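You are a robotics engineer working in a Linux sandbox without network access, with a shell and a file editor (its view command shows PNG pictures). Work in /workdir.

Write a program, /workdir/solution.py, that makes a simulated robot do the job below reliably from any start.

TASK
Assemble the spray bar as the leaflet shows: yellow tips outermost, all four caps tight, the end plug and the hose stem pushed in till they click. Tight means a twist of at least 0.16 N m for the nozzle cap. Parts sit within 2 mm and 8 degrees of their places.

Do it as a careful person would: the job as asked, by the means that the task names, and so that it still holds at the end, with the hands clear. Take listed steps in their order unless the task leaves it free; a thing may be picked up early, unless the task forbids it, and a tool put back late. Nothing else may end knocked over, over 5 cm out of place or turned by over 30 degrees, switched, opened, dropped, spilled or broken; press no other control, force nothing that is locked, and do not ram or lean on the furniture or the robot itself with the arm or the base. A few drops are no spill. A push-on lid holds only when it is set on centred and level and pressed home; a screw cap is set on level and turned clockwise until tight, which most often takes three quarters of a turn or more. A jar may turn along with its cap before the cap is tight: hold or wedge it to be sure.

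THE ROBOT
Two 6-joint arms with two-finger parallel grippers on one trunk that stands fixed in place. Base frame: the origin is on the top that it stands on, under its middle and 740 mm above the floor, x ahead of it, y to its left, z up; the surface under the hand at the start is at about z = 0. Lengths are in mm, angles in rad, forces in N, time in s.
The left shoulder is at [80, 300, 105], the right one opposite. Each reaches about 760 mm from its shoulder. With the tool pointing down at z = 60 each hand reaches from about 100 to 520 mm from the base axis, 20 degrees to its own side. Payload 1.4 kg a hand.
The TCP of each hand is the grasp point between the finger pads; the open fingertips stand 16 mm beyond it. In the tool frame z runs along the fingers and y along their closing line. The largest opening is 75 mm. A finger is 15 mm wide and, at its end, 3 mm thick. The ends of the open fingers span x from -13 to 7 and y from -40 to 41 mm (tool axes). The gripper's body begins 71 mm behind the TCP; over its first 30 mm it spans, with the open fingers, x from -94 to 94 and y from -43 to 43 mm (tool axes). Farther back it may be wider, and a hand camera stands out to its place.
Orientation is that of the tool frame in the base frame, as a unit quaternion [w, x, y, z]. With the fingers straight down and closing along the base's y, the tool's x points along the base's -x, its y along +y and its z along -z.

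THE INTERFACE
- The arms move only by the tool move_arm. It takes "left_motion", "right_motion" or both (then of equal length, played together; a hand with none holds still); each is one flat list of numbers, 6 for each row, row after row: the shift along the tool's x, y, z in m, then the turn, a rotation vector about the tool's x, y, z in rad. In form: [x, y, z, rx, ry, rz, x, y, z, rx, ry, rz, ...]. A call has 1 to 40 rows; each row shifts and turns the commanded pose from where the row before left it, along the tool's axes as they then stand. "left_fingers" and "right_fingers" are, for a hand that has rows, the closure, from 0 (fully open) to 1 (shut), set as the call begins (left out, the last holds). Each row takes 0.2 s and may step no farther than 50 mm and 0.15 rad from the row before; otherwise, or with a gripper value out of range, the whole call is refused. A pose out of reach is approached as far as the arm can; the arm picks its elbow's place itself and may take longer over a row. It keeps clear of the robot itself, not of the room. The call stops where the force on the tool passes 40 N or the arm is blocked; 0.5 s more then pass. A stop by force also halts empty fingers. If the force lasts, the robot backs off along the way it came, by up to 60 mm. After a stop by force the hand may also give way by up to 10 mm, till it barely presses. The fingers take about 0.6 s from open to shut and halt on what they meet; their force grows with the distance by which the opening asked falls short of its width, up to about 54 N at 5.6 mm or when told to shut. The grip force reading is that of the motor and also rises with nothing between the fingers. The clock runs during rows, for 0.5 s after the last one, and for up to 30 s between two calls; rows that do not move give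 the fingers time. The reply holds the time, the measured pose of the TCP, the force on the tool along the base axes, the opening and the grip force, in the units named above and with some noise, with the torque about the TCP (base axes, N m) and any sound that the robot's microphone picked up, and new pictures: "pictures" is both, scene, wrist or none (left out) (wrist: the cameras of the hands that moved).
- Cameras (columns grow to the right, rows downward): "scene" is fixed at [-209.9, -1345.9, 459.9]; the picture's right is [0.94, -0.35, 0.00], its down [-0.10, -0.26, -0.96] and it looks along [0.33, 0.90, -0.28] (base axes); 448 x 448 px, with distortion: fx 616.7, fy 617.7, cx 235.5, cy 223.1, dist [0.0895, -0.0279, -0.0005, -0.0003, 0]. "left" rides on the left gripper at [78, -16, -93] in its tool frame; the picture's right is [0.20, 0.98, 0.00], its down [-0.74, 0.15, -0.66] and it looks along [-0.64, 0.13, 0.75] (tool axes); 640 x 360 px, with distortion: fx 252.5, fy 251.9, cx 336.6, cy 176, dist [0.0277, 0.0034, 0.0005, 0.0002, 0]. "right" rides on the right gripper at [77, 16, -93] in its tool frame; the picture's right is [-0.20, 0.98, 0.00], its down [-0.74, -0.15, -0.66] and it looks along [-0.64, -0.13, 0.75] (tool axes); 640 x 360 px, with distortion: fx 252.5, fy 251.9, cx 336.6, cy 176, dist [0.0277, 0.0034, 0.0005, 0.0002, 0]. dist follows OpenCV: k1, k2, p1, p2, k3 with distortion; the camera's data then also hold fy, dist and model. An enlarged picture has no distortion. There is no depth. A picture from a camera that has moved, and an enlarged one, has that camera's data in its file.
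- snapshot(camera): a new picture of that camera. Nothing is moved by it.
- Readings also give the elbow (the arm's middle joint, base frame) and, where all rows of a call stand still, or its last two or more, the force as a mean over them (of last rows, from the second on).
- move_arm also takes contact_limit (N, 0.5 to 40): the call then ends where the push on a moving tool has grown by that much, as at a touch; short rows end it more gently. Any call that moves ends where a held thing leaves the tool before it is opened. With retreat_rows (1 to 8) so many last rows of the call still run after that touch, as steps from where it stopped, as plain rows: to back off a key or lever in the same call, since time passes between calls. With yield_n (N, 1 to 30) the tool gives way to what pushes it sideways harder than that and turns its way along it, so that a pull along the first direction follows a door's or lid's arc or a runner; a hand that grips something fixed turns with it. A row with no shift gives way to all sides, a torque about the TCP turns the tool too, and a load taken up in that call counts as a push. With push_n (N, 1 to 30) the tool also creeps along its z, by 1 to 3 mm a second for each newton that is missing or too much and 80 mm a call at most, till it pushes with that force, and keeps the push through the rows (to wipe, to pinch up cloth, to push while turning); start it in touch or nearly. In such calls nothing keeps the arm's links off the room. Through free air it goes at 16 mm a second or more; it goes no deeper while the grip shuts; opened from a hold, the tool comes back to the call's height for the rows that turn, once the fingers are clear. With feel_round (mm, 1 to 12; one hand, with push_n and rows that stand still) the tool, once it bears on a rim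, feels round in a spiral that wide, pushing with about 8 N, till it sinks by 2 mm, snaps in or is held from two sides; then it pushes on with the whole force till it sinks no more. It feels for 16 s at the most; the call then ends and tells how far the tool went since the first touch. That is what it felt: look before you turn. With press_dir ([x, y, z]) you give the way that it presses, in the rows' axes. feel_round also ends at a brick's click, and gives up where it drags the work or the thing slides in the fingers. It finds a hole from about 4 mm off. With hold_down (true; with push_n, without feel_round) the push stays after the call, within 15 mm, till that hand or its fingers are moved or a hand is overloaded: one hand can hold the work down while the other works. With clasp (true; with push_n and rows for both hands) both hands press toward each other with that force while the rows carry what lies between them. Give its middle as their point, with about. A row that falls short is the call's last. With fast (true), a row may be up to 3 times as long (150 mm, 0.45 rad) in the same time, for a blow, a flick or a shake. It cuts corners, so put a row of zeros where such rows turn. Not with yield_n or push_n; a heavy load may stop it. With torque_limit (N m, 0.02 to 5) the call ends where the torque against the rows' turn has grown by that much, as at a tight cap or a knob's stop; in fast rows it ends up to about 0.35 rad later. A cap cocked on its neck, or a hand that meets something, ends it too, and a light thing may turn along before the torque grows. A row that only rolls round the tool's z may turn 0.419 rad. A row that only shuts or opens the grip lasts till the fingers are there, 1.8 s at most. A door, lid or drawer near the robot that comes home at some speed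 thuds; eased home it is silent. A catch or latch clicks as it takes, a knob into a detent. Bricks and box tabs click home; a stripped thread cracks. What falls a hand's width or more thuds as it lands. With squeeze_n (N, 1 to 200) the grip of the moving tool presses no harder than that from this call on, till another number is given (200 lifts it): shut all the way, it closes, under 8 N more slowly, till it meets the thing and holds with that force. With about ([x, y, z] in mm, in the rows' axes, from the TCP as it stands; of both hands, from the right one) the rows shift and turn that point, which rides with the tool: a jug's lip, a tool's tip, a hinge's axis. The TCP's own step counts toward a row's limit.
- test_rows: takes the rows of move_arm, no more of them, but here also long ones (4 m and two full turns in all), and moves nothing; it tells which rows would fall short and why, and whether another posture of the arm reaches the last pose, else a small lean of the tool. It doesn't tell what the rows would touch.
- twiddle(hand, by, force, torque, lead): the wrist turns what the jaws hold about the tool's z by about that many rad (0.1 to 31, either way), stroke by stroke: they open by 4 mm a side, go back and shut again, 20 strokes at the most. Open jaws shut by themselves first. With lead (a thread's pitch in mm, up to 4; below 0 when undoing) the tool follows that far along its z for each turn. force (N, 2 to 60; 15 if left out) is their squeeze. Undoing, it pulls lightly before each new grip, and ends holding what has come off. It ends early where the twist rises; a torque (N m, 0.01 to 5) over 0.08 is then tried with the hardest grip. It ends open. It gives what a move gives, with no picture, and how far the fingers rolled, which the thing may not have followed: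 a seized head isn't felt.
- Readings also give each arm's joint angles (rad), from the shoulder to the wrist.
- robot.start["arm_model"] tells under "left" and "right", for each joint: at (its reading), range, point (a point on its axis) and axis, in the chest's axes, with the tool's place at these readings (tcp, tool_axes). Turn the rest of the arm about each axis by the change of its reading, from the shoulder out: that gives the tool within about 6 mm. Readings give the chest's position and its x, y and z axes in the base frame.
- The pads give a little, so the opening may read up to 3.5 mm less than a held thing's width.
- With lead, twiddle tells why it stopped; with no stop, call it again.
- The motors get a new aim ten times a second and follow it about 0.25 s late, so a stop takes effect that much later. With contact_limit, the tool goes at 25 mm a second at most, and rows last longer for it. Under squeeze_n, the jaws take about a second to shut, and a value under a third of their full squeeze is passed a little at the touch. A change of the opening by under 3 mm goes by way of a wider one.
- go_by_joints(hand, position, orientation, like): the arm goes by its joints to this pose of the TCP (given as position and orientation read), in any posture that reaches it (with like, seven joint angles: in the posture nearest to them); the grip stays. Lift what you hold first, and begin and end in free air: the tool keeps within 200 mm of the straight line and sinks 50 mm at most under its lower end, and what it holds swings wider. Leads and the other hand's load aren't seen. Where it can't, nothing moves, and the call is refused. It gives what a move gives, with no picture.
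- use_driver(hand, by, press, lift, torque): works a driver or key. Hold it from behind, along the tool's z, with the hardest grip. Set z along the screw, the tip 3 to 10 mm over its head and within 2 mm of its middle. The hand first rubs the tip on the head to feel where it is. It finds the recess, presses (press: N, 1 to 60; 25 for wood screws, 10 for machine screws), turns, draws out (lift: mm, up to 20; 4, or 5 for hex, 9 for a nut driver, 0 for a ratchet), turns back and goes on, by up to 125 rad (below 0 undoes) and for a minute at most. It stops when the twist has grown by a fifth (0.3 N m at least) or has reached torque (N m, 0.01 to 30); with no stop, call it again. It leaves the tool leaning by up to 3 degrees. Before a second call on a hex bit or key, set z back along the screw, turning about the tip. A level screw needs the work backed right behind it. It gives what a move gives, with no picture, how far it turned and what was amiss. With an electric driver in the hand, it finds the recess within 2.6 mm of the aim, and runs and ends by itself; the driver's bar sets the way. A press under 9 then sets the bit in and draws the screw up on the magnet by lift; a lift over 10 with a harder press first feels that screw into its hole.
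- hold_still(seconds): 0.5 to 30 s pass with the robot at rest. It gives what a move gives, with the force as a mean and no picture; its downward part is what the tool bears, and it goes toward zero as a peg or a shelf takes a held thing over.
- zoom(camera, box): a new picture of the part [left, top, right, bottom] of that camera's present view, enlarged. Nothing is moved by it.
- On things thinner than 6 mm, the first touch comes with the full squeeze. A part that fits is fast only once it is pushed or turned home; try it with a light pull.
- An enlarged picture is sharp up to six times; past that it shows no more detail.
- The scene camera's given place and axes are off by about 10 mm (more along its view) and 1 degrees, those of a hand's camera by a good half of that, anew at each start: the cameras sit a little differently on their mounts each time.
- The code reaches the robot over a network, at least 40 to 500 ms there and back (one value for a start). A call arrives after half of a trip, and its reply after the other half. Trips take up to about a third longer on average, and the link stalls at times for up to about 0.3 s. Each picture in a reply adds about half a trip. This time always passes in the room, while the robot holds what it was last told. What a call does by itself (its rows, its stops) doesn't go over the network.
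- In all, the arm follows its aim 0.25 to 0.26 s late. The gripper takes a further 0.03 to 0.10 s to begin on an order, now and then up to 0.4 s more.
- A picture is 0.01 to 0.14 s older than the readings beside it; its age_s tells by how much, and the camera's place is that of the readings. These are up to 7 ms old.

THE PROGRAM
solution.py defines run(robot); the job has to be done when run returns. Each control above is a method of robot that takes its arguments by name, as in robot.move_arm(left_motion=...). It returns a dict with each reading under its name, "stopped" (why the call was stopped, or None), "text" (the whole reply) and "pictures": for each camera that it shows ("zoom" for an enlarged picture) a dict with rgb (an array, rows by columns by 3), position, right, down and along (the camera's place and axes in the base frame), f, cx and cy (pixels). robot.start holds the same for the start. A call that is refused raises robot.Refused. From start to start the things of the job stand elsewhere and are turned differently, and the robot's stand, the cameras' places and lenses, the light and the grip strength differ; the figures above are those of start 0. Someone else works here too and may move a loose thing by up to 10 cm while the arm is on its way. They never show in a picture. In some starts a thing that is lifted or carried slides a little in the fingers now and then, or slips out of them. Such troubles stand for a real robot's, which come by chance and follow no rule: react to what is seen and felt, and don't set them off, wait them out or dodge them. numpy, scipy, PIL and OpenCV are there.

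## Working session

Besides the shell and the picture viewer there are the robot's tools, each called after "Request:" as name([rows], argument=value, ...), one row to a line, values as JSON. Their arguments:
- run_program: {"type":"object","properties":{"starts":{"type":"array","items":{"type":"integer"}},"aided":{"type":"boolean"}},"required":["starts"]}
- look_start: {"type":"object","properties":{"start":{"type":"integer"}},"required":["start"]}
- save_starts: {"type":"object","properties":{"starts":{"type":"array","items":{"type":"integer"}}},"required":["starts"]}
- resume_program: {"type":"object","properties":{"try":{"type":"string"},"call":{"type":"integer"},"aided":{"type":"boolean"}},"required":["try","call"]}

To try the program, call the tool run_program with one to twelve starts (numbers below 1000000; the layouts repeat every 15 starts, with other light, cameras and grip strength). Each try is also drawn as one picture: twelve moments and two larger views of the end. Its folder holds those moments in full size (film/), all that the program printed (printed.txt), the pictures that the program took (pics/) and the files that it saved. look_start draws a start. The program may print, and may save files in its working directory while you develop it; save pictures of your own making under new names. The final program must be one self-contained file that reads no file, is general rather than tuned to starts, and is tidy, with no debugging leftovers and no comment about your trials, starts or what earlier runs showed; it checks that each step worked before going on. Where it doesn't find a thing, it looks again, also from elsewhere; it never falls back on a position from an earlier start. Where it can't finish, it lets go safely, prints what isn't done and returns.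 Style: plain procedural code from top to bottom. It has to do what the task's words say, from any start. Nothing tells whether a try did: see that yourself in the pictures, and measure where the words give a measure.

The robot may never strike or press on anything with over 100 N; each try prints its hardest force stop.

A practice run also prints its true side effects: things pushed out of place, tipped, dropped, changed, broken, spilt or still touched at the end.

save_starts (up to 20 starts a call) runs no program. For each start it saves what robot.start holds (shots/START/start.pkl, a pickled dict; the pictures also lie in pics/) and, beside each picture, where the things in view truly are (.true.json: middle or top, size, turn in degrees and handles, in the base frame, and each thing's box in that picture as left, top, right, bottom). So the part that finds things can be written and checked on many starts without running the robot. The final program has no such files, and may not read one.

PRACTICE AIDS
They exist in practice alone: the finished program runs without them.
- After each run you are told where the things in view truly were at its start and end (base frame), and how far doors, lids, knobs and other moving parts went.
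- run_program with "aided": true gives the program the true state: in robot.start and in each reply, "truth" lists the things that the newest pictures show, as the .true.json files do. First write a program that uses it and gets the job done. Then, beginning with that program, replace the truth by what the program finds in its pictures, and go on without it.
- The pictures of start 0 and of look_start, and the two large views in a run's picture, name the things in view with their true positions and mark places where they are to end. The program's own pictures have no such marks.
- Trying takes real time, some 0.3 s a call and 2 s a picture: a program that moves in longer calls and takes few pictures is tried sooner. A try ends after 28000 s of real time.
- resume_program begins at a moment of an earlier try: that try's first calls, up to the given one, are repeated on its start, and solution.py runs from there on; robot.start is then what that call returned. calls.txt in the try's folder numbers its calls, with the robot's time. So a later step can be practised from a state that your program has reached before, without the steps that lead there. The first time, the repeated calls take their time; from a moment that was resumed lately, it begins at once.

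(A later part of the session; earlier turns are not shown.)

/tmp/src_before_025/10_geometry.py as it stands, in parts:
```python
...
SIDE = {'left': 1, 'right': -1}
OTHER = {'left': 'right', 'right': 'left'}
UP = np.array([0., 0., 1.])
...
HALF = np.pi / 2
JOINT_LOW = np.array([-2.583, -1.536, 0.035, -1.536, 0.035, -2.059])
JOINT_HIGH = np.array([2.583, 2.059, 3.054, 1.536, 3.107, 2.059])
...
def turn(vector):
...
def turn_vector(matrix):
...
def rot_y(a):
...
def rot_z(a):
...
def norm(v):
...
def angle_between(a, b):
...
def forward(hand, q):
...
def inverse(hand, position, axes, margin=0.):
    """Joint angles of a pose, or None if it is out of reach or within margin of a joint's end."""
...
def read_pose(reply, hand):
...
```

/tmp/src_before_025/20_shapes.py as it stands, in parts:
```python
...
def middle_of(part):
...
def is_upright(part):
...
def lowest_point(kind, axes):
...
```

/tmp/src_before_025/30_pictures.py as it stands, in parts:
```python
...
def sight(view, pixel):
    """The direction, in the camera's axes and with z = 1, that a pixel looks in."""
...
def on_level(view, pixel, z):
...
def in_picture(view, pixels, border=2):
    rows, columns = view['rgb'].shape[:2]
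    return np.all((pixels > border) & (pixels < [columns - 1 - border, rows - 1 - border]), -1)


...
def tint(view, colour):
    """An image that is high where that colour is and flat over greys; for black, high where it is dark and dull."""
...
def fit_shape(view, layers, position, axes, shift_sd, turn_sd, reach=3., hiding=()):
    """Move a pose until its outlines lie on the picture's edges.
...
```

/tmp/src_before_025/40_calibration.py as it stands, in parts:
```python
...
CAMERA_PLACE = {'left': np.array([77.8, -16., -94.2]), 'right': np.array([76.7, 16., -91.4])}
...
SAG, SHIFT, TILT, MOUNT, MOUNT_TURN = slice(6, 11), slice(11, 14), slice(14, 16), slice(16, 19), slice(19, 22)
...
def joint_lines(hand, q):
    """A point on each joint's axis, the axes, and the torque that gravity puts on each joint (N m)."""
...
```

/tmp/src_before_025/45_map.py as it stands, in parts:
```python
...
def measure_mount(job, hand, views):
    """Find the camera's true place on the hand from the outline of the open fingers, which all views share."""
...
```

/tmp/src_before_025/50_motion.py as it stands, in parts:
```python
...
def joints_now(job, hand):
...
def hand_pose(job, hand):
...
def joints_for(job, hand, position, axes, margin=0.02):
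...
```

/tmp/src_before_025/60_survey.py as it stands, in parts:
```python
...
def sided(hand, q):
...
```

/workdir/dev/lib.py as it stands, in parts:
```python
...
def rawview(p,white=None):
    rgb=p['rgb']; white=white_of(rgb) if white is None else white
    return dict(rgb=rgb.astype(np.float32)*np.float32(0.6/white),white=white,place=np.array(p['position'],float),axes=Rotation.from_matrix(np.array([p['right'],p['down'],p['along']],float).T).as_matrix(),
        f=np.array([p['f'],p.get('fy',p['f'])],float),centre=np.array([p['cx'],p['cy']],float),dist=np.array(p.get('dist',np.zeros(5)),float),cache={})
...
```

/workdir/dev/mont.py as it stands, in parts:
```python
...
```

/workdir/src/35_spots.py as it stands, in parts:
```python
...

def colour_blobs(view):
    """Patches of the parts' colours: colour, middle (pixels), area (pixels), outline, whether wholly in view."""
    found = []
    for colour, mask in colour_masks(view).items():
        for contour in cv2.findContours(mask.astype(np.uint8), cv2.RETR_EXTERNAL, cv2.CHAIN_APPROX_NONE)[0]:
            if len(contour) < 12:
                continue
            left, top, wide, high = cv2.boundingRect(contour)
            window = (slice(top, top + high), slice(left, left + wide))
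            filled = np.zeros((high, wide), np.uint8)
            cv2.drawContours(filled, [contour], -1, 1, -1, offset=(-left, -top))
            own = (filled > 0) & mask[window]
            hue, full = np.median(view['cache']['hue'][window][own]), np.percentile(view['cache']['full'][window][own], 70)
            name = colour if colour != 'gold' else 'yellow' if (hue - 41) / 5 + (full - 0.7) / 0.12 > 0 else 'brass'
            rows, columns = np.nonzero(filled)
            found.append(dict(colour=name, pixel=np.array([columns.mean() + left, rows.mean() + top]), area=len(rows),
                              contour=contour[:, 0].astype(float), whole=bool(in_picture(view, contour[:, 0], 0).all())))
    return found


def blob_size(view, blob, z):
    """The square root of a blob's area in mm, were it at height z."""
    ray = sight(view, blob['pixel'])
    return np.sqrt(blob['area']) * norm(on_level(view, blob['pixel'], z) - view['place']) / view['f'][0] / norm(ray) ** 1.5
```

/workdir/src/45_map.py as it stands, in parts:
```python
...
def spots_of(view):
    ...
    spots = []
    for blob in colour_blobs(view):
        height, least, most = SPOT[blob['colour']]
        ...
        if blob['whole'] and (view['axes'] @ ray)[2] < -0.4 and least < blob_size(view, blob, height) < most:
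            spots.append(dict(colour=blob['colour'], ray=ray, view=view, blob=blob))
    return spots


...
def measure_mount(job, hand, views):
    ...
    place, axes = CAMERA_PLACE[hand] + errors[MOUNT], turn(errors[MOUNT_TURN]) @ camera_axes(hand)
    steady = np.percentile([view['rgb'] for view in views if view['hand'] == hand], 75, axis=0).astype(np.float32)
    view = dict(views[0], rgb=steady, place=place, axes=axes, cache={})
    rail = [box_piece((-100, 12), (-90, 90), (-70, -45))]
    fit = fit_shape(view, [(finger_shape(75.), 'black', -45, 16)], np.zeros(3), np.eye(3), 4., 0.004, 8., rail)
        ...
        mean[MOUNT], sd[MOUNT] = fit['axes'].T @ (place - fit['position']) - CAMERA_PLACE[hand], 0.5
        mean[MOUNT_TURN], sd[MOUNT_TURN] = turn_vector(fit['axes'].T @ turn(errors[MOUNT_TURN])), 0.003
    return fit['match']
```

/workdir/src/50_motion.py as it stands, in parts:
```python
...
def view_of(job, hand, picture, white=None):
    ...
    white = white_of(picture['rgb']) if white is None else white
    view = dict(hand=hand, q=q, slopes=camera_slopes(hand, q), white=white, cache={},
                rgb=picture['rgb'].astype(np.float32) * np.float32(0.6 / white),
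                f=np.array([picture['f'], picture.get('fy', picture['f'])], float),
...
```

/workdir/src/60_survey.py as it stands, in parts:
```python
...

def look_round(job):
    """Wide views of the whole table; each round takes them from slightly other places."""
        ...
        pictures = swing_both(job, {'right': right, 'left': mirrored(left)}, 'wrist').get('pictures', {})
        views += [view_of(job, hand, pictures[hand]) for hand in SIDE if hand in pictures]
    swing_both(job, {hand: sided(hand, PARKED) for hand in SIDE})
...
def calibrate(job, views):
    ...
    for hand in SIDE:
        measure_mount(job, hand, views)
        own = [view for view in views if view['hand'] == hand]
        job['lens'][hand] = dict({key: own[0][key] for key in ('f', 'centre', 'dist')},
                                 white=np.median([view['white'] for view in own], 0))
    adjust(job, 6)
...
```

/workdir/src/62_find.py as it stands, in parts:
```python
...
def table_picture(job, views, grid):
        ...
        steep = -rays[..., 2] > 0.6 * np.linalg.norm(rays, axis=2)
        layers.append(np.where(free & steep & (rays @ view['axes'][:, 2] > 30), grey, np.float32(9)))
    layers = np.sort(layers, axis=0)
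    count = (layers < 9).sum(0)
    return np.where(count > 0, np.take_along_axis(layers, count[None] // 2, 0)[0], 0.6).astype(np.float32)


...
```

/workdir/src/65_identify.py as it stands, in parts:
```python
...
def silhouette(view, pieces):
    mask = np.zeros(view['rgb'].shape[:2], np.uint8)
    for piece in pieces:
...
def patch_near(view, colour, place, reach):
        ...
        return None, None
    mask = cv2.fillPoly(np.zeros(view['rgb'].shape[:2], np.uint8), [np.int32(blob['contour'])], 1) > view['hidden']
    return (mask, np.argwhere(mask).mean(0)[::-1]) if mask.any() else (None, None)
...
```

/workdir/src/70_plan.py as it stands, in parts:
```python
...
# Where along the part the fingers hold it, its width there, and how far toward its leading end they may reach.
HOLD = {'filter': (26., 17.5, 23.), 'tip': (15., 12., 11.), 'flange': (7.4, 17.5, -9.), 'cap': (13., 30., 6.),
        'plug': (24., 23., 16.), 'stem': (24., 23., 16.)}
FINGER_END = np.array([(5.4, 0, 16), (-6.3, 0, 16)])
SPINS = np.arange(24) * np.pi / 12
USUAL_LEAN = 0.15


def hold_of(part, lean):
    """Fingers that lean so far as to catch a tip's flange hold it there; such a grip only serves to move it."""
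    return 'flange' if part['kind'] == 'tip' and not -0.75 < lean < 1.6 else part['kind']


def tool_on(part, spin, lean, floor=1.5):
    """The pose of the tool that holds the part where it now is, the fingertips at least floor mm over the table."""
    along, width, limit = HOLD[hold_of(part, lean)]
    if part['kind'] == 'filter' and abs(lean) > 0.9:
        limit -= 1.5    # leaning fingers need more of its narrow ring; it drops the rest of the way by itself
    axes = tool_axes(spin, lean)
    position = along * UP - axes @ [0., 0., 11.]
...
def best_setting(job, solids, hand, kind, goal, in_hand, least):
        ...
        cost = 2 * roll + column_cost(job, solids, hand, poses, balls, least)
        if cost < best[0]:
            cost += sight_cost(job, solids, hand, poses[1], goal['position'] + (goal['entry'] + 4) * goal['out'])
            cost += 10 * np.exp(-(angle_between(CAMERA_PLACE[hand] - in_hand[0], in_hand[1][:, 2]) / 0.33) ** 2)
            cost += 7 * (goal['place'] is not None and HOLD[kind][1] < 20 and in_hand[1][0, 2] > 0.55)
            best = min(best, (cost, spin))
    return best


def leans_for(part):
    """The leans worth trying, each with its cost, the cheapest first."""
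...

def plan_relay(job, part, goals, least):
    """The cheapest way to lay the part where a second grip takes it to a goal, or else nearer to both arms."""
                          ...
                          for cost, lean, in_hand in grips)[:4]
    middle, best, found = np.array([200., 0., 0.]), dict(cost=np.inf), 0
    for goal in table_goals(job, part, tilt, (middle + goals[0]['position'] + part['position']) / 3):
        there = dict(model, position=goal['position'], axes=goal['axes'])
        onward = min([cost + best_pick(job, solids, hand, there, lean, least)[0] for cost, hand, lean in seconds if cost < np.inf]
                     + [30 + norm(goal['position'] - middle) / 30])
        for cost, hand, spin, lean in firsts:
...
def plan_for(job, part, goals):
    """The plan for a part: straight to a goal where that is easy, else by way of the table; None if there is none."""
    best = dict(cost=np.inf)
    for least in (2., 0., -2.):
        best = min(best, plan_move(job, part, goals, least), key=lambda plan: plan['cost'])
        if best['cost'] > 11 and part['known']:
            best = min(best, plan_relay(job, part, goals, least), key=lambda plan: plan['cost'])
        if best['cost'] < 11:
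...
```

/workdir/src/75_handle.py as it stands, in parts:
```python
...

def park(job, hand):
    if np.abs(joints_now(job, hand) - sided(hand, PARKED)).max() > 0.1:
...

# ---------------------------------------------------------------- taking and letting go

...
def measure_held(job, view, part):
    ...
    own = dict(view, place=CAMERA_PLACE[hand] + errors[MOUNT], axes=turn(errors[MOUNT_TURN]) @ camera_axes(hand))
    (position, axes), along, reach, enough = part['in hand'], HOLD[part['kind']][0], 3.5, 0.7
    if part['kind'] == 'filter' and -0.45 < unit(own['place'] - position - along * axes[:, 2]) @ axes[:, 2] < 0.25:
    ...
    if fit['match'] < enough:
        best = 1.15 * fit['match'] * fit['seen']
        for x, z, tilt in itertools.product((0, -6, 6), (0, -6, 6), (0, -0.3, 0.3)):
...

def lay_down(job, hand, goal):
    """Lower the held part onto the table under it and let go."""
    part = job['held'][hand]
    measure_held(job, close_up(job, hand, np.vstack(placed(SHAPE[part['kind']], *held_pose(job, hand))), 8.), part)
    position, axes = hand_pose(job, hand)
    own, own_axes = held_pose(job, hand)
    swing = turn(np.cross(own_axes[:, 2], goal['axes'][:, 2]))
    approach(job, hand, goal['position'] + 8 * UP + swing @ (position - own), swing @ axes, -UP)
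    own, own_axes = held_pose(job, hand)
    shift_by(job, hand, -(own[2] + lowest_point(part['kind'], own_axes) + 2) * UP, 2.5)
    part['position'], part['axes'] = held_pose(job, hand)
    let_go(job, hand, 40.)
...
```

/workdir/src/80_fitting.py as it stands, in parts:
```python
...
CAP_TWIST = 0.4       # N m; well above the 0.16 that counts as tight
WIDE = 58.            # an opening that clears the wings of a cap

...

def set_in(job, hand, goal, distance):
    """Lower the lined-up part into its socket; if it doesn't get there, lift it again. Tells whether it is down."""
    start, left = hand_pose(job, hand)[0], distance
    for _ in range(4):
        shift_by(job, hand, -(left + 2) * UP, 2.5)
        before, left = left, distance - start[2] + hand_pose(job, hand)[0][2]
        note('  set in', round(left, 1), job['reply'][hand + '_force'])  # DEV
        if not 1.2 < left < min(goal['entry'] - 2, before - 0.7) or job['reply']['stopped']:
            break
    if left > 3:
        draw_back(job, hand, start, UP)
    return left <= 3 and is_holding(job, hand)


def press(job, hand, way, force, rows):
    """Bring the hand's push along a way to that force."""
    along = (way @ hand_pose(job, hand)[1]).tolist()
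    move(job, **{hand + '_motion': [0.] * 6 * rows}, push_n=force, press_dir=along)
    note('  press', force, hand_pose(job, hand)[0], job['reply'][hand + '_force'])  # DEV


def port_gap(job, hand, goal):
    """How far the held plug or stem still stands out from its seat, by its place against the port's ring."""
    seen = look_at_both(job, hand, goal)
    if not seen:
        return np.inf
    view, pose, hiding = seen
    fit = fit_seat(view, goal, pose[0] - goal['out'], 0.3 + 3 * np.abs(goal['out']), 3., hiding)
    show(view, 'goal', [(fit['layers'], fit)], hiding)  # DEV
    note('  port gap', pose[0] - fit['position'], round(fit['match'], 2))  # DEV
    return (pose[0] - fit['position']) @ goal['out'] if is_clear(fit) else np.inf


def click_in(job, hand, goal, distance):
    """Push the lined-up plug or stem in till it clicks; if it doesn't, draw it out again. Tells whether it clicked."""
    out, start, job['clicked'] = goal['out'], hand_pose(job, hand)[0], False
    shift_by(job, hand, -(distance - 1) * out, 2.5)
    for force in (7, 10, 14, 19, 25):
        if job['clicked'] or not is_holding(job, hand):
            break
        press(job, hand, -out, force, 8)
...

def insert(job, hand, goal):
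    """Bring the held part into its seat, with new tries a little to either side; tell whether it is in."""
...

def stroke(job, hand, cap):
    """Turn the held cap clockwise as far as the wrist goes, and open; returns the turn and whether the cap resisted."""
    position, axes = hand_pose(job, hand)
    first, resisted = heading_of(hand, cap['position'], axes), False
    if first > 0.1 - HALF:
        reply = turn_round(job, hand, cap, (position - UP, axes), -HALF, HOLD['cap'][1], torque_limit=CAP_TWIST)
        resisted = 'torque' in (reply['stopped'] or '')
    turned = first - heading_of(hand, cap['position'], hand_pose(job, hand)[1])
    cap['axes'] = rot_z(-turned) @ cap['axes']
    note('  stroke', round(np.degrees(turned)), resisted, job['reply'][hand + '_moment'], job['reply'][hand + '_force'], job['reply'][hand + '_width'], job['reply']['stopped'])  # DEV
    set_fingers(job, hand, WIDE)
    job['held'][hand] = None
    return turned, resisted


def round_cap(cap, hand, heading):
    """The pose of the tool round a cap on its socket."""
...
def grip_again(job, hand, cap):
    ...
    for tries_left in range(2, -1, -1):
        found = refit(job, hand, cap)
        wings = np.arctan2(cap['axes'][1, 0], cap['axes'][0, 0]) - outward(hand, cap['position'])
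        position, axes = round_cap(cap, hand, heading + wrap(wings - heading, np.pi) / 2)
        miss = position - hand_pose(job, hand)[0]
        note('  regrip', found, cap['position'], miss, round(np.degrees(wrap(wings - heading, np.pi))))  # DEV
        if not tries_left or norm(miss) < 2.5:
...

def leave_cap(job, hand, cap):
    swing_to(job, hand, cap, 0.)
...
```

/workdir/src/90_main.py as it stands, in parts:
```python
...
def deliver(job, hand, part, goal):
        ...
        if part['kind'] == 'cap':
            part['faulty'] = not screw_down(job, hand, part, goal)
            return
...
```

View /tmp/m.png

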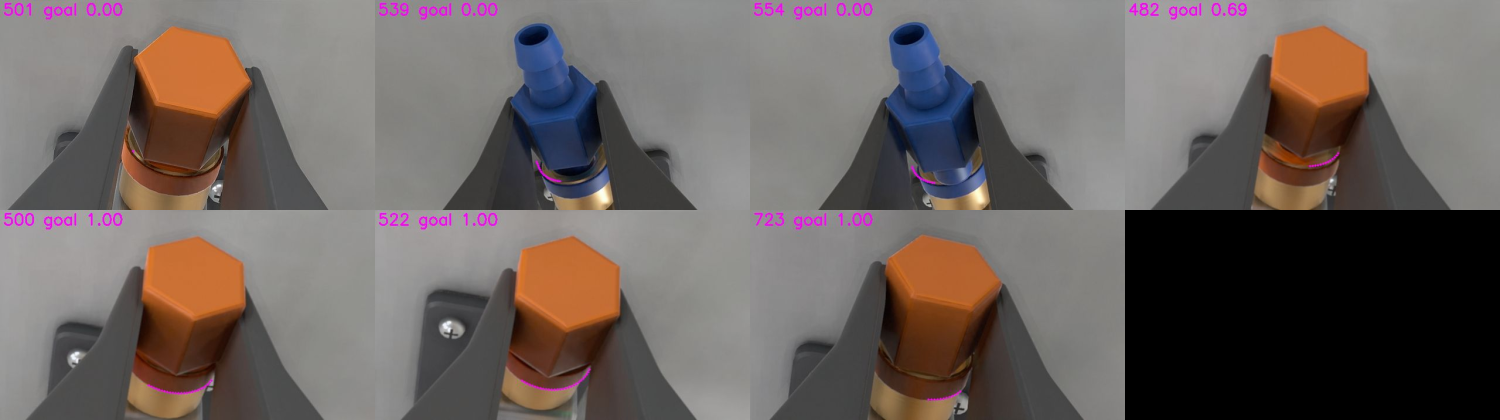

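```bash
cd /workdir; cat > /tmp/t4.py <<'E'
exec(open('/workdir/dev/lib.py').read())
def jac(hand,q):
    P,Ln,_=joint_lines(hand,q); p=forward(hand,q)[0]
    return np.vstack([np.cross(Ln,(p-P)/1000).T,Ln.T])
for run in ('025_start48','025_start43','025_start40'):
    L=pickle.load(open(f'/workdir/runs/{run}/log.pkl','rb'))
    for h in SIDE:
        p,R=read_pose(L[0][2],h); E=[];T=[]; last=None
        for i,(n,k,r) in enumerate(L):
            if n!='move_arm' or h+'_motion' not in k: continue
            if 'push_n' in k or r['stopped'] or 'out of reach' in r['text'] or 'torque_limit' in k: break
            for row in np.reshape(k[h+'_motion'],(-1,6)): p=p+R@row[:3]*1000; R=R@turn(row[3:])
            q=inverse(h,*read_pose(r,h),-1); qc=inverse(h,p,R,-1)
            E.append(qc-q); T.append(jac(h,q).T@np.r_[r[h+'_force'],r[h+'_moment']])
        E=np.array(E);T=np.array(T); dE=np.diff(E,axis=0); dT=np.diff(T,axis=0)
        print(run,h,len(E),'kp',-(dE*dT).sum(0)/(dE*dE).sum(0),'corr',np.array([np.corrcoef(dE[:,j],dT[:,j])[0,1] for j in range(6)]),'sd err',np.round(E.std(0)*1000))
L=pickle.load(open('/workdir/runs/025_start48/log.pkl','rb')); h='left'
for a,b in ((476,483),(494,505),(558,563)):
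  q0=None
  for i in range(a,b+1):
    n,k,r=L[i]
    if n!='move_arm': continue
    q=inverse(h,*read_pose(r,h),-1)
    if q0 is None: q0=q; R0=read_pose(r,h)[1]; print(q)
    print(i,k.get('push_n'),'dq',np.round((q-q0)*1000),'tilt',np.degrees(turn_vector(read_pose(r,h)[1]@R0.T)).round(1),'tau',jac(h,q).T@np.r_[r[h+'_force'],r[h+'_moment']],r[h+'_force'],r[h+'_moment'])
E
python /tmp/t4.py
```

```text
025_start48 left 81 kp [  7.92  -5.    40.1  -20.23  -0.33  -0.07] corr [-0.19  0.07 -0.55  0.32  0.01  0.01] sd err [6. 7. 8. 6. 4. 5.]
025_start48 right 85 kp [ 8.77 -2.64 41.6  -1.15 -7.48  0.22] corr [-0.15  0.03 -0.53  0.02  0.25 -0.02] sd err [5. 6. 9. 7. 4. 5.]
025_start43 left 77 kp [18.54 11.72 42.58 -4.12  5.15  1.71] corr [-0.29 -0.16 -0.54  0.07 -0.14 -0.17] sd err [6. 6. 8. 6. 4. 8.]
025_start43 right 129 kp [12.17 20.25 55.54 -5.17 -0.56  3.11] corr [-0.22 -0.28 -0.64  0.11  0.02 -0.22] sd err [4. 5. 6. 6. 5. 5.]
025_start40 left 72 kp [  9.65  21.54  59.07 -19.29   2.36   1.49] corr [-0.13 -0.25 -0.53  0.23 -0.1  -0.09] sd err [3. 5. 6. 5. 4. 4.]
025_start40 right 77 kp [ 10.1  -11.25  40.99 -18.02  -2.6    5.39] corr [-0.19  0.13 -0.49  0.28  0.08 -0.44] sd err [4. 6. 8. 6. 4. 4.]
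[-0.61  0.21  1.87  0.92  1.69  0.96]
476 None dq [0. 0. 0. 0. 0. 0.] tilt [0. 0. 0.] tau [ 0.54  0.29  0.66  0.38 -0.24 -0.02] [-0.4, 2.2, -0.7] [-0.02, 0.0, 0.0]
478 None dq [-38.  33. -37.   4.  -8. -37.] tilt [ 0.2  0.1 -0. ] tau [ 0.3   0.46  0.9   0.48 -0.16  0.03] [-1.0, 2.0, -1.2] [0.0, -0.03, -0.07]
479 7 dq [-61.  65. -77.  41. -48. -67.] tilt [3.  0.3 0.6] tau [ 1.43  0.3   1.36  0.81 -0.37  0.13] [-0.7, 6.3, -1.1] [-0.45, 0.0, -0.18]
480 10 dq [ -70.   92. -113.   82.  -66.  -68.] tilt [5.  1.1 0.3] tau [ 2.25 -0.03  1.52  0.93 -0.52  0.32] [-0.4, 9.7, -0.8] [-0.91, -0.06, -0.36]
481 14 dq [ -86.  120. -154.  131. -104.  -83.] tilt [8.  1.3 0.4] tau [ 3.32 -0.18  2.53  1.95 -1.05  0.36] [-1.7, 14.8, 0.2] [-0.93, -0.08, -0.45]
483 1 dq [ -84.  109. -140.  117. -105.  -86.] tilt [7.5 0.8 0.7] tau [ 2.07 -0.49  0.25  0.48 -0.71  0.22] [2.2, 6.5, 1.5] [-0.4, 0.15, -0.14]
[-0.55  0.16  1.93  0.86  1.81  1.01]
494 None dq [0. 0. 0. 0. 0. 0.] tilt [0. 0. 0.] tau [ 0.1   0.04  0.34  0.26 -0.07 -0.02] [-0.8, 0.9, 0.0] [0.0, -0.02, -0.01]
496 None dq [-42.  30. -32.   2. -15. -43.] tilt [0.6 0.3 0.1] tau [ 0.24  0.64  1.12  0.59 -0.13 -0.07] [-1.4, 1.8, -1.6] [0.02, 0.01, 0.0]
497 7 dq [-70.  54. -65.  30. -62. -82.] tilt [3.3 0.3 1.2] tau [ 0.97  0.26  1.22  0.87 -0.43 -0.02] [-1.4, 4.6, -0.4] [-0.09, -0.02, -0.04]
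498 10 dq [ -98.   90. -110.   71. -114. -119.] tilt [6.7 0.5 2.1] tau [ 2.15  0.38  1.87  1.31 -0.95  0.01] [-1.0, 8.6, -0.7] [-0.18, -0.06, -0.04]
499 14 dq [-122.  129. -162.  123. -158. -146.] tilt [10.   0.9  2.5] tau [ 3.25  0.62  2.54  1.42 -0.99  0.22] [-0.4, 12.9, -2.5] [-0.86, -0.09, -0.24]
501 19 dq [-132.  160. -203.  171. -175. -139.] tilt [12.1  1.8  1.6] tau [ 4.99 -0.1   2.92  2.14 -1.56  0.49] [0.3, 19.6, -0.3] [-1.29, 0.01, -0.48]
503 25 dq [-160.  206. -270.  246. -237. -163.] tilt [16.8  1.9  1.6] tau [ 5.74  0.14  3.48  2.5  -2.21  0.66] [0.9, 22.4, -1.0] [-1.05, -0.18, -0.61]
505 1 dq [-155.  166. -218.  189. -233. -182.] tilt [14.8  0.3  3.2] tau [ 3.   -0.38  0.73  0.96 -1.65  0.23] [2.8, 9.2, 1.8] [0.1, -0.07, -0.08]
[-0.12  0.11  2.23  0.68  2.15 -1.71]
558 None dq [0. 0. 0. 0. 0. 0.] tilt [0. 0. 0.] tau [ 0.39 -0.07 -0.35 -0.19 -0.1  -0.04] [1.2, 0.8, 0.1] [-0.01, 0.02, -0.03]
560 None dq [-54.  -1.   3. -33.  -9. -67.] tilt [0.1 0.3 0.2] tau [ 0.32 -0.12 -0.47 -0.25 -0.02 -0.06] [1.4, 0.3, 0.2] [-0.04, 0.01, -0.01]
561 7 dq [-76.  -7.   3. -42. -27. -98.] tilt [0.9 0.2 0.5] tau [ 1.74 -0.46  0.43  0.44 -0.44  0.3 ] [-1.6, 8.2, 1.9] [-0.16, -0.05, -0.25]
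562 1 dq [-74.  -8.   2. -39. -27. -95.] tilt [0.9 0.2 0.5] tau [ 0.77 -0.09 -0.    0.09 -0.22  0.05] [0.3, 3.0, 0.6] [-0.03, 0.07, -0.12]
563 None dq [-74.  -7.   3. -46. -25. -93.] tilt [ 0.7 -0.1  0.4] tau [ 0.55  0.02 -0.15 -0.07 -0.29 -0.05] [0.9, 1.4, 0.0] [0.1, 0.03, 0.0]
```

```bash
cd /workdir; rm -rf /tmp/src_025; cp -r src /tmp/src_025; cat > /tmp/p.py <<'E'
exec(open('dev/ed.py').read())
# memory
sub('30_pictures.py',"    rows, columns = view['rgb'].shape[:2]\n    return np.all(","    rows, columns = view['size']\n    return np.all(")
open('/workdir/src/35_spots.py','w').write('''

def colour_blobs(view):
    """Patches of the parts' colours: colour, middle (pixels), area (pixels), outline, whether wholly in view."""
    hue, full, bright = cv2.split(cv2.cvtColor(cv2.GaussianBlur(view['rgb'], (0, 0), 0.6), cv2.COLOR_RGB2HSV))
    lit = bright > 0.1
    masks = {'green': lit & (hue > 100) & (hue < 170) & (full > 0.3),
             'red': lit & ((hue > 340) | (hue < 10)) & (full > 0.45),
             'orange': lit & (hue >= 10) & (hue < 26) & (full > 0.55),
             'yellow': (bright > 0.2) & (hue >= 26) & (hue < 62) & (full > 0.4),
             'blue': lit & (hue > 205) & (hue < 240) & (full > 0.5)}
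    found = []
    for colour, mask in masks.items():
        for contour in cv2.findContours(mask.astype(np.uint8), cv2.RETR_EXTERNAL, cv2.CHAIN_APPROX_NONE)[0]:
            if len(contour) < 12:
                continue
            left, top, wide, high = cv2.boundingRect(contour)
            window = (slice(top, top + high), slice(left, left + wide))
            filled = cv2.drawContours(np.zeros((high, wide), np.uint8), [contour], -1, 1, -1, offset=(-left, -top))
            own = (filled > 0) & mask[window]
            dull = (np.median(hue[window][own]) - 41) / 5 + (np.percentile(full[window][own], 70) - 0.7) / 0.12 <= 0
            rows, columns = np.nonzero(filled)
            found.append(dict(colour='brass' if colour == 'yellow' and dull else colour, area=len(rows),
                              pixel=np.array([columns.mean() + left, rows.mean() + top]), contour=contour[:, 0],
                              whole=bool(in_picture(view, contour[:, 0], 0).all())))
    return found


def blob_size(view, blob, z):
    """The square root of a blob's area in mm, were it at height z."""
    ray = sight(view, blob['pixel'])
    distance = norm(on_level(view, blob['pixel'], z) - view['place'])
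    return np.sqrt(blob['area']) * distance / view['f'][0] / norm(ray) ** 1.5
''')
sub('45_map.py',"    for blob in colour_blobs(view):","    for blob in view['blobs']:")
sub('45_map.py',"ray=ray, view=view, blob=blob)","ray=ray, view=view)")
sub('45_map.py',"""    steady = np.percentile([view['rgb'] for view in views if view['hand'] == hand], 75, axis=0).astype(np.float32)
    view = dict(views[0], rgb=steady, place=place, axes=axes, cache={})
""","""    steady = np.percentile([tint(view, 'black') for view in views], 25, axis=0).astype(np.float32)
    view = dict(views[0], place=place, axes=axes, cache={'black': steady})
""")
sub('45_map.py',"turn(errors[MOUNT_TURN])), 0.003\n    return fit['match']\n","turn(errors[MOUNT_TURN])), 0.003\n")
sub('60_survey.py',"""        measure_mount(job, hand, views)
        own = [view for view in views if view['hand'] == hand]
""","""        own = [view for view in views if view['hand'] == hand]
        measure_mount(job, hand, own)
""")
sub('50_motion.py',"white=white, cache={},\n","white=white, cache={}, size=picture['rgb'].shape[:2],\n")
sub('60_survey.py',"""def look_round(job):""","""def digest(view):
    \"\"\"Of a wide view only what is needed later: its patches of colour and how dark it is.\"\"\"
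    return dict(view, rgb=None, blobs=colour_blobs(view), cache={'black': tint(view, 'black')})


def look_round(job):""")
sub('60_survey.py',"views += [view_of(job, hand, pictures[hand]) for","views += [digest(view_of(job, hand, pictures[hand])) for")
sub('62_find.py',"rows, columns = view['rgb'].shape[:2]","rows, columns = view['size']")
sub('55_room.py',"rows, columns = view['rgb'].shape[:2]","rows, columns = view['size']")
sub('65_identify.py',"mask = np.zeros(view['rgb'].shape[:2], np.uint8)","mask = np.zeros(view['size'], np.uint8)")
sub('65_identify.py',"np.zeros(view['rgb'].shape[:2], np.uint8), [np.int32(blob['contour'])], 1)","np.zeros(view['size'], np.uint8), [blob['contour']], 1)")
sub('62_find.py',"""        layers.append(np.where(free & steep & (rays @ view['axes'][:, 2] > 30), grey, np.float32(9)))
    layers = np.sort(layers, axis=0)
    count = (layers < 9).sum(0)
    return np.where(count > 0, np.take_along_axis(layers, count[None] // 2, 0)[0], 0.6).astype(np.float32)
""","""        ahead = rays @ view['axes'][:, 2] > 30
        layers.append(np.uint8(np.where(free & steep & ahead, np.clip(200 * grey + 0.5, 0, 254), 255)))
    layers = np.sort(layers, axis=0)
    count = (layers < 255).sum(0)
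    return np.float32(np.where(count > 0, np.take_along_axis(layers, count[None] // 2, 0)[0] / 200, 0.6))
""")
# lying filters
sub('70_plan.py',"""HOLD = {'filter': (26., 17.5, 23.), 'tip': (15., 12., 11.), 'flange': (7.4, 17.5, -9.), 'cap': (13., 30., 6.),
        'plug': (24., 23., 16.), 'stem': (24., 23., 16.)}""","""HOLD = {'filter': (26., 17.5, 23.), 'ring': (26., 17.5, -9.), 'tip': (15., 12., 11.), 'flange': (7.4, 17.5, -9.),
        'cap': (13., 30., 6.), 'plug': (24., 23., 16.), 'stem': (24., 23., 16.)}""")
between('70_plan.py',"def hold_of(","def tool_on(",'''def hold_of(part, lean):
    """Fingers that lean far hold a filter right across its ring, a tip by its flange; this only serves to move it."""
    if part['kind'] == 'filter' and abs(lean) > 0.6:
        return 'ring'
    return 'flange' if part['kind'] == 'tip' and not -0.75 < lean < 1.6 else part['kind']


''')
sub('70_plan.py',"""    if part['kind'] == 'filter' and abs(lean) > 0.9:
        limit -= 1.5    # leaning fingers need more of its narrow ring; it drops the rest of the way by itself
""","")
sub('70_plan.py',"""        if cost < best[0]:
            cost += sight_cost(job, solids, hand, poses[1], goal['position'] + (goal['entry'] + 4) * goal['out'])
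            cost += 10 * np.exp(-(angle_between(CAMERA_PLACE[hand] - in_hand[0], in_hand[1][:, 2]) / 0.33) ** 2)
            cost += 7 * (goal['place'] is not None and HOLD[kind][1] < 20 and in_hand[1][0, 2] > 0.55)
            best = min(best, (cost, spin))
""","""        if cost < best[0]:
            cost += sight_cost(job, solids, hand, poses[1], goal['position'] + (goal['entry'] + 4) * goal['out'])
            best = min(best, (cost, spin))
""")
sub('70_plan.py',"""            best = min(best, (cost, spin))
    return best
""","""            best = min(best, (cost, spin))
    end_on = np.exp(-(angle_between(CAMERA_PLACE[hand] - in_hand[0], in_hand[1][:, 2]) / 0.33) ** 2)
    narrow = HOLD[kind][1] < 20 and in_hand[1][0, 2] > 0.55
    return best[0] + (10 * end_on + 7 * narrow) * (goal['place'] is not None), best[1]
""")
sub('70_plan.py',"""def plan_relay(job, part, goals, least):""","""def halfway(part, goal):
    \"\"\"A point between a part, its goal and where both arms reach best.\"\"\"
    return (part['position'] + goal['position'] + BETWEEN_ARMS) / 3


def plan_relay(job, part, goals, least):""")
sub('70_plan.py',"USUAL_LEAN = 0.15\n","USUAL_LEAN = 0.15\nBETWEEN_ARMS = np.array([200., 0., 0.])\n")
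sub('70_plan.py',"""    middle, best, found = np.array([200., 0., 0.]), dict(cost=np.inf), 0
    for goal in table_goals(job, part, tilt, (middle + goals[0]['position'] + part['position']) / 3):""","""    best, found = dict(cost=np.inf), 0
    for goal in table_goals(job, part, tilt, halfway(part, goals[0])):""")
sub('70_plan.py',"norm(goal['position'] - middle) / 30])","norm(goal['position'] - BETWEEN_ARMS) / 30])")
sub('70_plan.py',"""None if there is none.\"\"\"
    best = dict(cost=np.inf)
""","""None if there is none.\"\"\"
    if part['kind'] == 'filter' and not is_upright(part):
        # Held from the side, it would skid off its socket: stand it up first.
        goals = list(itertools.islice(table_goals(job, part, 0., halfway(part, goals[0])), 6)) or goals
    best = dict(cost=np.inf)
""")
between('75_handle.py',"    (position, axes), along, reach, enough","        best = 1.15",'''    (position, axes), along = part['in hand'], HOLD[part['kind']][0]
    fit = fit_shape(own, layers, position, axes, (1.5, 1., 1.5), (0.015, 0.02, 0.1), 3.5, fingers)
    if fit['match'] < 0.7:
''')
between('75_handle.py',"def lay_down(","    part['position'], part['axes'] = held_pose",'''def lay_down(job, hand, goal):
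    """Lower the held part onto the table under it and let go; one that is to stand is not pressed, lest it topple."""
    part = job['held'][hand]
    position, axes = hand_pose(job, hand)
    own, own_axes = held_pose(job, hand)
    swing = turn(np.cross(own_axes[:, 2], goal['axes'][:, 2]))
    approach(job, hand, goal['position'] + 8 * UP + swing @ (position - own), swing @ axes, -UP)
    own, own_axes = held_pose(job, hand)
    shift_by(job, hand, -(own[2] + lowest_point(part['kind'], own_axes) + (0 if is_upright(goal) else 2)) * UP, 2.5)
''')
# parking
between('75_handle.py',"def park(","# ---------------------------------------------------------------- taking",'''def is_at(job, hand, q):
    return np.abs(joints_now(job, hand) - q).max() < 0.1


def park(job, hand):
    """Take a hand out of the other one's way; a move that ends early, at a joint's end, is taken up again."""
    for _ in range(3):
        if not is_at(job, hand, sided(hand, PARKED)):
            play(job, {hand: way_to(job, hand, sided(hand, PARKED), job['reply'][hand + '_width'])})


def travel(job, hand, position, axes, way, opening=None, onward=0.):
    """Go to a pose from anywhere, provided that the hand can then go onward along way; tell whether it got there."""
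    park(job, OTHER[hand])
    tail, last = run_up(job, hand, position, axes, way), joints_for(job, hand, position + onward * way, axes, -0.1)
    if tail is None or last is None:
        return False
    for _ in range(3):
        path = way_to(job, hand, tail[0], max(job['reply'][hand + '_width'], opening or 0)) + tail[1:]
        if clears_body(job, hand, path + [last]):
            play(job, {hand: path}, **(fingers_to(hand, opening) if opening else {}))
            if is_at(job, hand, tail[-1]):
                return True
        elif is_at(job, hand, sided(hand, PARKED)):
            break
        else:
            park(job, hand)
    note('REFUSED', position, last)  # DEV
    job['refused'][hand].append(last)
    return False


''')
# set in, click in
between('80_fitting.py',"def set_in(","def insert(",'''def set_in(job, hand, goal, distance):
    """Lower the lined-up part into its socket; if it sticks or skids aside, lift it again. Tells whether it is down."""
    start, left = hand_pose(job, hand)[0], distance
    for _ in range(4):
        shift_by(job, hand, -(left + 2) * UP, 2.5)
        moved = hand_pose(job, hand)[0] - start
        before, left, skidded = left, distance + moved[2], norm(moved[:2]) > 8
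        note('  set in', round(left, 1), moved, job['reply'][hand + '_force'])  # DEV
        if skidded or job['reply']['stopped'] or not 1.2 < left < min(goal['entry'] - 2, before - 0.7):
            break
    if skidded or left > 3:
        draw_back(job, hand, start, UP)
        return False
    return is_holding(job, hand)


def push(job, hand, aim, start, way, force):
    """Push the held part along the line from the pose start with that force; returns the joints' new aim.

    Merely aiming farther on would bend the soft wrist and cock the part, so each joint leads by its own give."""
    position = start[0] + way * ((hand_pose(job, hand)[0] - start[0]) @ way)
    q = joints_for(job, hand, position, start[1], -0.2)
    if q is None:
        return aim
    (points, lines, _), (tcp, axes) = joint_lines(hand, q), forward(hand, q)
    torque = np.cross(lines, tcp + axes @ job['held'][hand]['in hand'][0] - points) @ way * force / 1000
    lead = np.clip(q + torque / STIFFNESS, JOINT_LOW + 0.02, JOINT_HIGH - 0.02)
    reply = play(job, {hand: sweep(hand, aim, lead, 4)})
    note('  press', force, hand_pose(job, hand)[0] - start[0], np.degrees(turn_vector(hand_pose(job, hand)[1] @ start[1].T)), job['reply'][hand + '_force'])  # DEV
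    return joints_now(job, hand) if reply['stopped'] else lead


def port_gap(job, hand, goal):
    """How far the held plug or stem still stands out from its seat; only the port's ring can show that it is home."""
    seen = look_at_both(job, hand, goal)
    if seen:
        view, pose, hiding = seen
        fit = fit_seat(view, goal, pose[0] - goal['out'], 0.3 + 3 * np.abs(goal['out']), 3., hiding)
        show(view, 'goal', [(fit['layers'], fit)], hiding)  # DEV
        note('  port gap', pose[0] - fit['position'], round(fit['match'], 2), round(fit['seen']), pose[0] - goal['position'])  # DEV
        if is_clear(fit):
            return (pose[0] - fit['position']) @ goal['out']
    return max(1., (held_pose(job, hand)[0] - goal['position']) @ goal['out'])


def click_in(job, hand, goal, distance):
    """Push the lined-up plug or stem in till it clicks; if it doesn't, draw it out again. Tells whether it clicked."""
    out, start, job['clicked'] = goal['out'], hand_pose(job, hand), False
    path = line_to(job, hand, start[0] - (distance - 1) * out, start[1], 2.5)
    play(job, {hand: path})
    aim = path[-1]
    for force in (4, 7, 10, 13, 17, 22):
        if job['clicked'] or not is_holding(job, hand):
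            break
        aim = push(job, hand, aim, start, -out, force)
        if not job['clicked'] and force > 10:
            gap = port_gap(job, hand, goal)
            job['clicked'] = gap < 0.6
            if gap > 7:
                break
    play(job, {hand: sweep(hand, aim, joints_now(job, hand), 5)})
    note('  eased', hand_pose(job, hand)[0] - start[0], np.degrees(turn_vector(hand_pose(job, hand)[1] @ start[1].T)), job['reply'][hand + '_force'])  # DEV
    if not job['clicked']:
        draw_back(job, hand, start[0], out)
    return job['clicked'] and is_holding(job, hand)


''')
sub('80_fitting.py',"WIDE = 58. ","STIFFNESS = np.array([80., 80., 80., 10., 10., 10.])    # of the joints, N m per rad\nWIDE = 58. ")
between('80_fitting.py',"def leave_cap(",None,'''def reach_round(job, hand, cap):
    """Bring an open hand round the cap on its socket; tell whether it got there."""
    position, axes = round_cap(cap, hand, 0.)
    if not travel(job, hand, position + 32 * UP, axes, -UP, WIDE):
        return False
    refit(job, hand, cap)
    play(job, {hand: line_to(job, hand, *round_cap(cap, hand, 0.), 4.)})
    return True


def tighten(job, hand, cap):
    """Turn the cap stroke by stroke until it is down and resists, then leave it; tell whether it does."""
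    tight = False
    for _ in range(9):
        if grip_again(job, hand, cap):
            tight = stroke(job, hand, cap) and cap['turned'] > LEAST_TURN
        else:
            set_fingers(job, hand, WIDE)
            job['held'][hand] = None
        if tight:
            break
    swing_to(job, hand, cap, 0.)
    shift_by(job, hand, 38 * UP)
    refit(job, hand, cap)
    note('  cap done', tight, round(np.degrees(cap['turned'])), cap['position'], truth_near(job, middle_of(cap)))  # DEV
    return tight


def screw_down(job, hand, cap):
    """Screw down the cap that was just set on, best with the nearer hand held upright; tell whether it is tight."""
    nearer, cap['turned'] = 'left' if cap['position'][1] > 0 else 'right', 0.
    stroke(job, hand, cap)
    if hand == nearer and abs(hand_pose(job, hand)[1][2, 2]) > 0.93:
        if tighten(job, hand, cap):
            return True
    else:
        shift_by(job, hand, 38 * UP)
    return any(reach_round(job, other, cap) and tighten(job, other, cap) for other in (nearer, OTHER[nearer]))
''')
between('80_fitting.py',"def stroke(","def round_cap(",'''def stroke(job, hand, cap):
    """Turn the held cap clockwise as far as the wrist goes, and open; tell whether the cap resisted."""
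    position, axes = hand_pose(job, hand)
    first, resisted = heading_of(hand, cap['position'], axes), False
    if first > 0.1 - HALF:
        reply = turn_round(job, hand, cap, (position - UP, axes), -HALF, HOLD['cap'][1], torque_limit=CAP_TWIST)
        resisted = 'torque' in (reply['stopped'] or '')
    turned = first - heading_of(hand, cap['position'], hand_pose(job, hand)[1])
    cap.update(axes=rot_z(-turned) @ cap['axes'], turned=cap['turned'] + turned)
    note('  stroke', round(np.degrees(turned)), resisted, job['reply'][hand + '_moment'], job['reply'][hand + '_force'], job['reply'][hand + '_width'], job['reply']['stopped'])  # DEV
    set_fingers(job, hand, WIDE)
    job['held'][hand] = None
    return resisted


''')
sub('80_fitting.py',"STIFFNESS = np","LEAST_TURN = 3.3 * np.pi    # a cap takes two turns; one that resists much earlier is not down\nSTIFFNESS = np")
sub('80_fitting.py',"        found = refit(job, hand, cap)\n        wings","        refit(job, hand, cap)\n        wings")
sub('80_fitting.py',"note('  regrip', found, ","note('  regrip', ")
sub('90_main.py',"screw_down(job, hand, part, goal)","screw_down(job, hand, part)")
E
python /tmp/p.py && sed -i "s/return dict(rgb=rgb.astype/return dict(size=rgb.shape[:2],rgb=rgb.astype/" dev/lib.py; dev/build.sh dev/full.py; grep -n "rgb'\].shape" src/*.py
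cat > /tmp/t5.py <<'E'
exec(open('/workdir/dev/lib.py').read())
import resource
for run in ('025_start41','025_start50','025_start46','025_start54'):
    L=load(run); old=pickle.load(open(f'/workdir/runs/{run}/job.pkl','rb'))
    class R: start=L[0][2]
    job=new_job(R); views=[digest(view_of(job,h,r['pictures'][h])) for n,k,r in L[1:21] if k.get('pictures')=='wrist' for h in SIDE]
    calibrate(job,views); job['bar']=find_bar(job); job['leaflet']=find_leaflet(job,views); ok=list_parts(job,views)
    print(run,len(views),ok,[(job['errors'][h]-old['errors'][h])[MOUNT] for h in SIDE],job['bar'][0]-old['bar'][0],job['leaflet'][0]-old['leaflet'][0])
    del L
print(resource.getrusage(0).ru_maxrss/1000)
E
python /tmp/t5.py
```

```text
2174 solution.py
src/50_motion.py:75:    view = dict(hand=hand, q=q, slopes=camera_slopes(hand, q), white=white, cache={}, size=picture['rgb'].shape[:2],
025_start41 36 True [array([ 0.  , -0.01, -0.04]), array([ 0.1 , -0.08, -0.01])] [ 0.25 -0.44  0.  ] [ 0.25 -0.44  0.  ]
025_start50 36 True [array([ 0.03, -0.03,  0.07]), array([-0.04,  0.05, -0.07])] [-0.05  0.03  0.  ] [-0.05  0.03  0.  ]
025_start46 36 True [array([0.06, 0.08, 0.07]), array([-0.02,  0.03, -0.01])] [0.   0.17 0.  ] [0.   0.17 0.  ]
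025_start54 36 True [array([0.01, 0.08, 0.04]), array([0.01, 0.08, 0.02])] [-0.01  0.11  0.  ] [-0.01  0.11  0.  ]
426.612
```

```bash
cd /workdir; cat > /tmp/t6.py <<'E'
exec(open('/workdir/dev/lib.py').read())
def is_allowed(*a): return True
rng=np.random.default_rng(int(sys.argv[1]))
for run in sys.argv[2:]:
    L=load(run)
    class R: start=L[0][2]
    job=new_job(R); views=[digest(view_of(job,h,r['pictures'][h])) for n,k,r in L[1:21] if k.get('pictures')=='wrist' for h in SIDE]
    calibrate(job,views); job['bar']=find_bar(job); job['leaflet']=find_leaflet(job,views); list_parts(job,views); del L,views
    for part in [p for p in job['parts'] if p['colour']=='green'][:3]:
        keep=dict(part); ax=rot_z(rng.uniform(0,6.28))@rot_y(1.41); others=room(job,part)
        while True:
            c=keep['position']+np.r_[rng.uniform(-70,70,2),8]
            if distances([x[1:] for x in others],c[None]).min()>22: break
        part.update(axes=ax,position=(c-15*ax[:,2])*[1,1,0]-lowest_point('filter',ax)*UP,known=True); out=[run[4:],c[:2].round()]
        goals=[goal_for(job,'filter',int(rng.integers(4)))]
        for k in range(4):
            t=time.process_time(); plan=plan_for(job,part,goals)
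            if not plan: out.append('NONE'); break
            g=plan['goal']; out.append((round(plan['cost'],1),plan['hand'][0],round(plan['lean'],2),'socket' if g['place'] is not None else 'up' if is_upright(g) else 'lay',g['position'][:2].round().astype(int).tolist(),round(time.process_time()-t)))
            if g['place'] is not None: break
            part.update(position=g['position'],axes=g['axes'])
        print(*out,flush=True); part.update(keep)
E
(timeout 550 python /tmp/t6.py 1 025_start41 025_start46 025_start40 > /tmp/o1 2>&1 & timeout 550 python /tmp/t6.py 2 025_start50 025_start54 025_start48 > /tmp/o2 2>&1; wait); cat /tmp/o1 /tmp/o2 | sed 's/np.float64//g'
```

```text
start41 [273. 196.] ((2.3), 'r', -0.86, 'up', [290, 60], 1) ((3.6), 'l', 0.15, 'socket', [333, 301], 3)
start41 [270. 298.] ((4.6), 'l', -0.71, 'up', [290, 100], 1) ((3.4), 'l', 0.15, 'socket', [333, 301], 3)
start41 [260. 428.] ((2.3), 'l', -1.26, 'lay', [170, 45], 10) ((1.8), 'l', -0.86, 'up', [210, -20], 1) ((4.4), 'l', 0.15, 'socket', [333, 379], 3)
start46 [141.  -3.] ((1.5), 'r', -0.86, 'up', [250, 20], 0) ((3.3), 'r', 0.15, 'socket', [339, -140], 3)
start46 [ 93. -79.] ((2.6), 'l', -0.86, 'up', [130, -60], 1) ((3.9), 'r', 0.15, 'socket', [340, -296], 2)
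start46 [ 170. -223.] ((6.6), 'l', 1.96, 'lay', [117, 107], 12) ((1.2), 'r', -0.86, 'up', [130, 100], 1) ((4.0), 'r', 0.15, 'socket', [339, -140], 3)
start40 [287.  22.] ((4.1), 'l', -1.51, 'lay', [143, -53], 15) ((2.1), 'r', -0.86, 'up', [290, -140], 1) ((3.4), 'r', 0.15, 'socket', [343, -1], 3)
start40 [267. -52.] ((3.1), 'r', -0.86, 'up', [290, -140], 1) ((4.5), 'l', 0.3, 'socket', [344, 155], 3)
start40 [164. 397.] ((15.0), 'l', 1.31, 'lay', [145, 140], 81) ((1.6), 'l', -0.86, 'up', [130, 140], 1) ((3.5), 'l', 0.15, 'socket', [343, 77], 4)
start50 [104. -14.] ((3.1), 'l', -0.86, 'up', [290, 20], 1) ((2.9), 'r', 0.15, 'socket', [341, -40], 4)
start50 [ 287. -120.] ((4.2), 'l', -1.26, 'lay', [183, 93], 11) ((1.5), 'l', -0.86, 'up', [250, 180], 1) ((4.6), 'r', 0.3, 'socket', [342, -118], 2)
start50 [276. 234.] ((2.8), 'r', -0.86, 'up', [290, 100], 1) ((4.4), 'r', 0.15, 'socket', [343, -274], 2)
start54 [280.  61.] ((3.6), 'r', -0.86, 'up', [290, -300], 1) ((3.4), 'r', 0.15, 'socket', [340, -101], 2)
start54 [288. 391.] ((2.1), 'l', 0.83, 'up', [290, 300], 1) ((5.2), 'l', 0.45, 'socket', [340, -101], 1)
start54 [116. -86.] ((1.9), 'r', -0.86, 'up', [130, -140], 1) ((3.6), 'r', 0.15, 'socket', [340, -23], 4)
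start48 [328. 179.] ((1.2), 'l', -0.86, 'up', [290, 180], 0) ((4.4), 'l', 0.3, 'socket', [332, -101], 2)
start48 [410.  17.] ((5.1), 'r', -0.86, 'up', [130, -60], 1) ((3.6), 'l', 0.15, 'socket', [333, 55], 3)
start48 [395.  97.] ((1.7), 'l', -1.51, 'lay', [343, 253], 12) ((1.4), 'l', -0.86, 'up', [250, 220], 0) ((4.6), 'l', 0.3, 'socket', [332, -101], 2)
```

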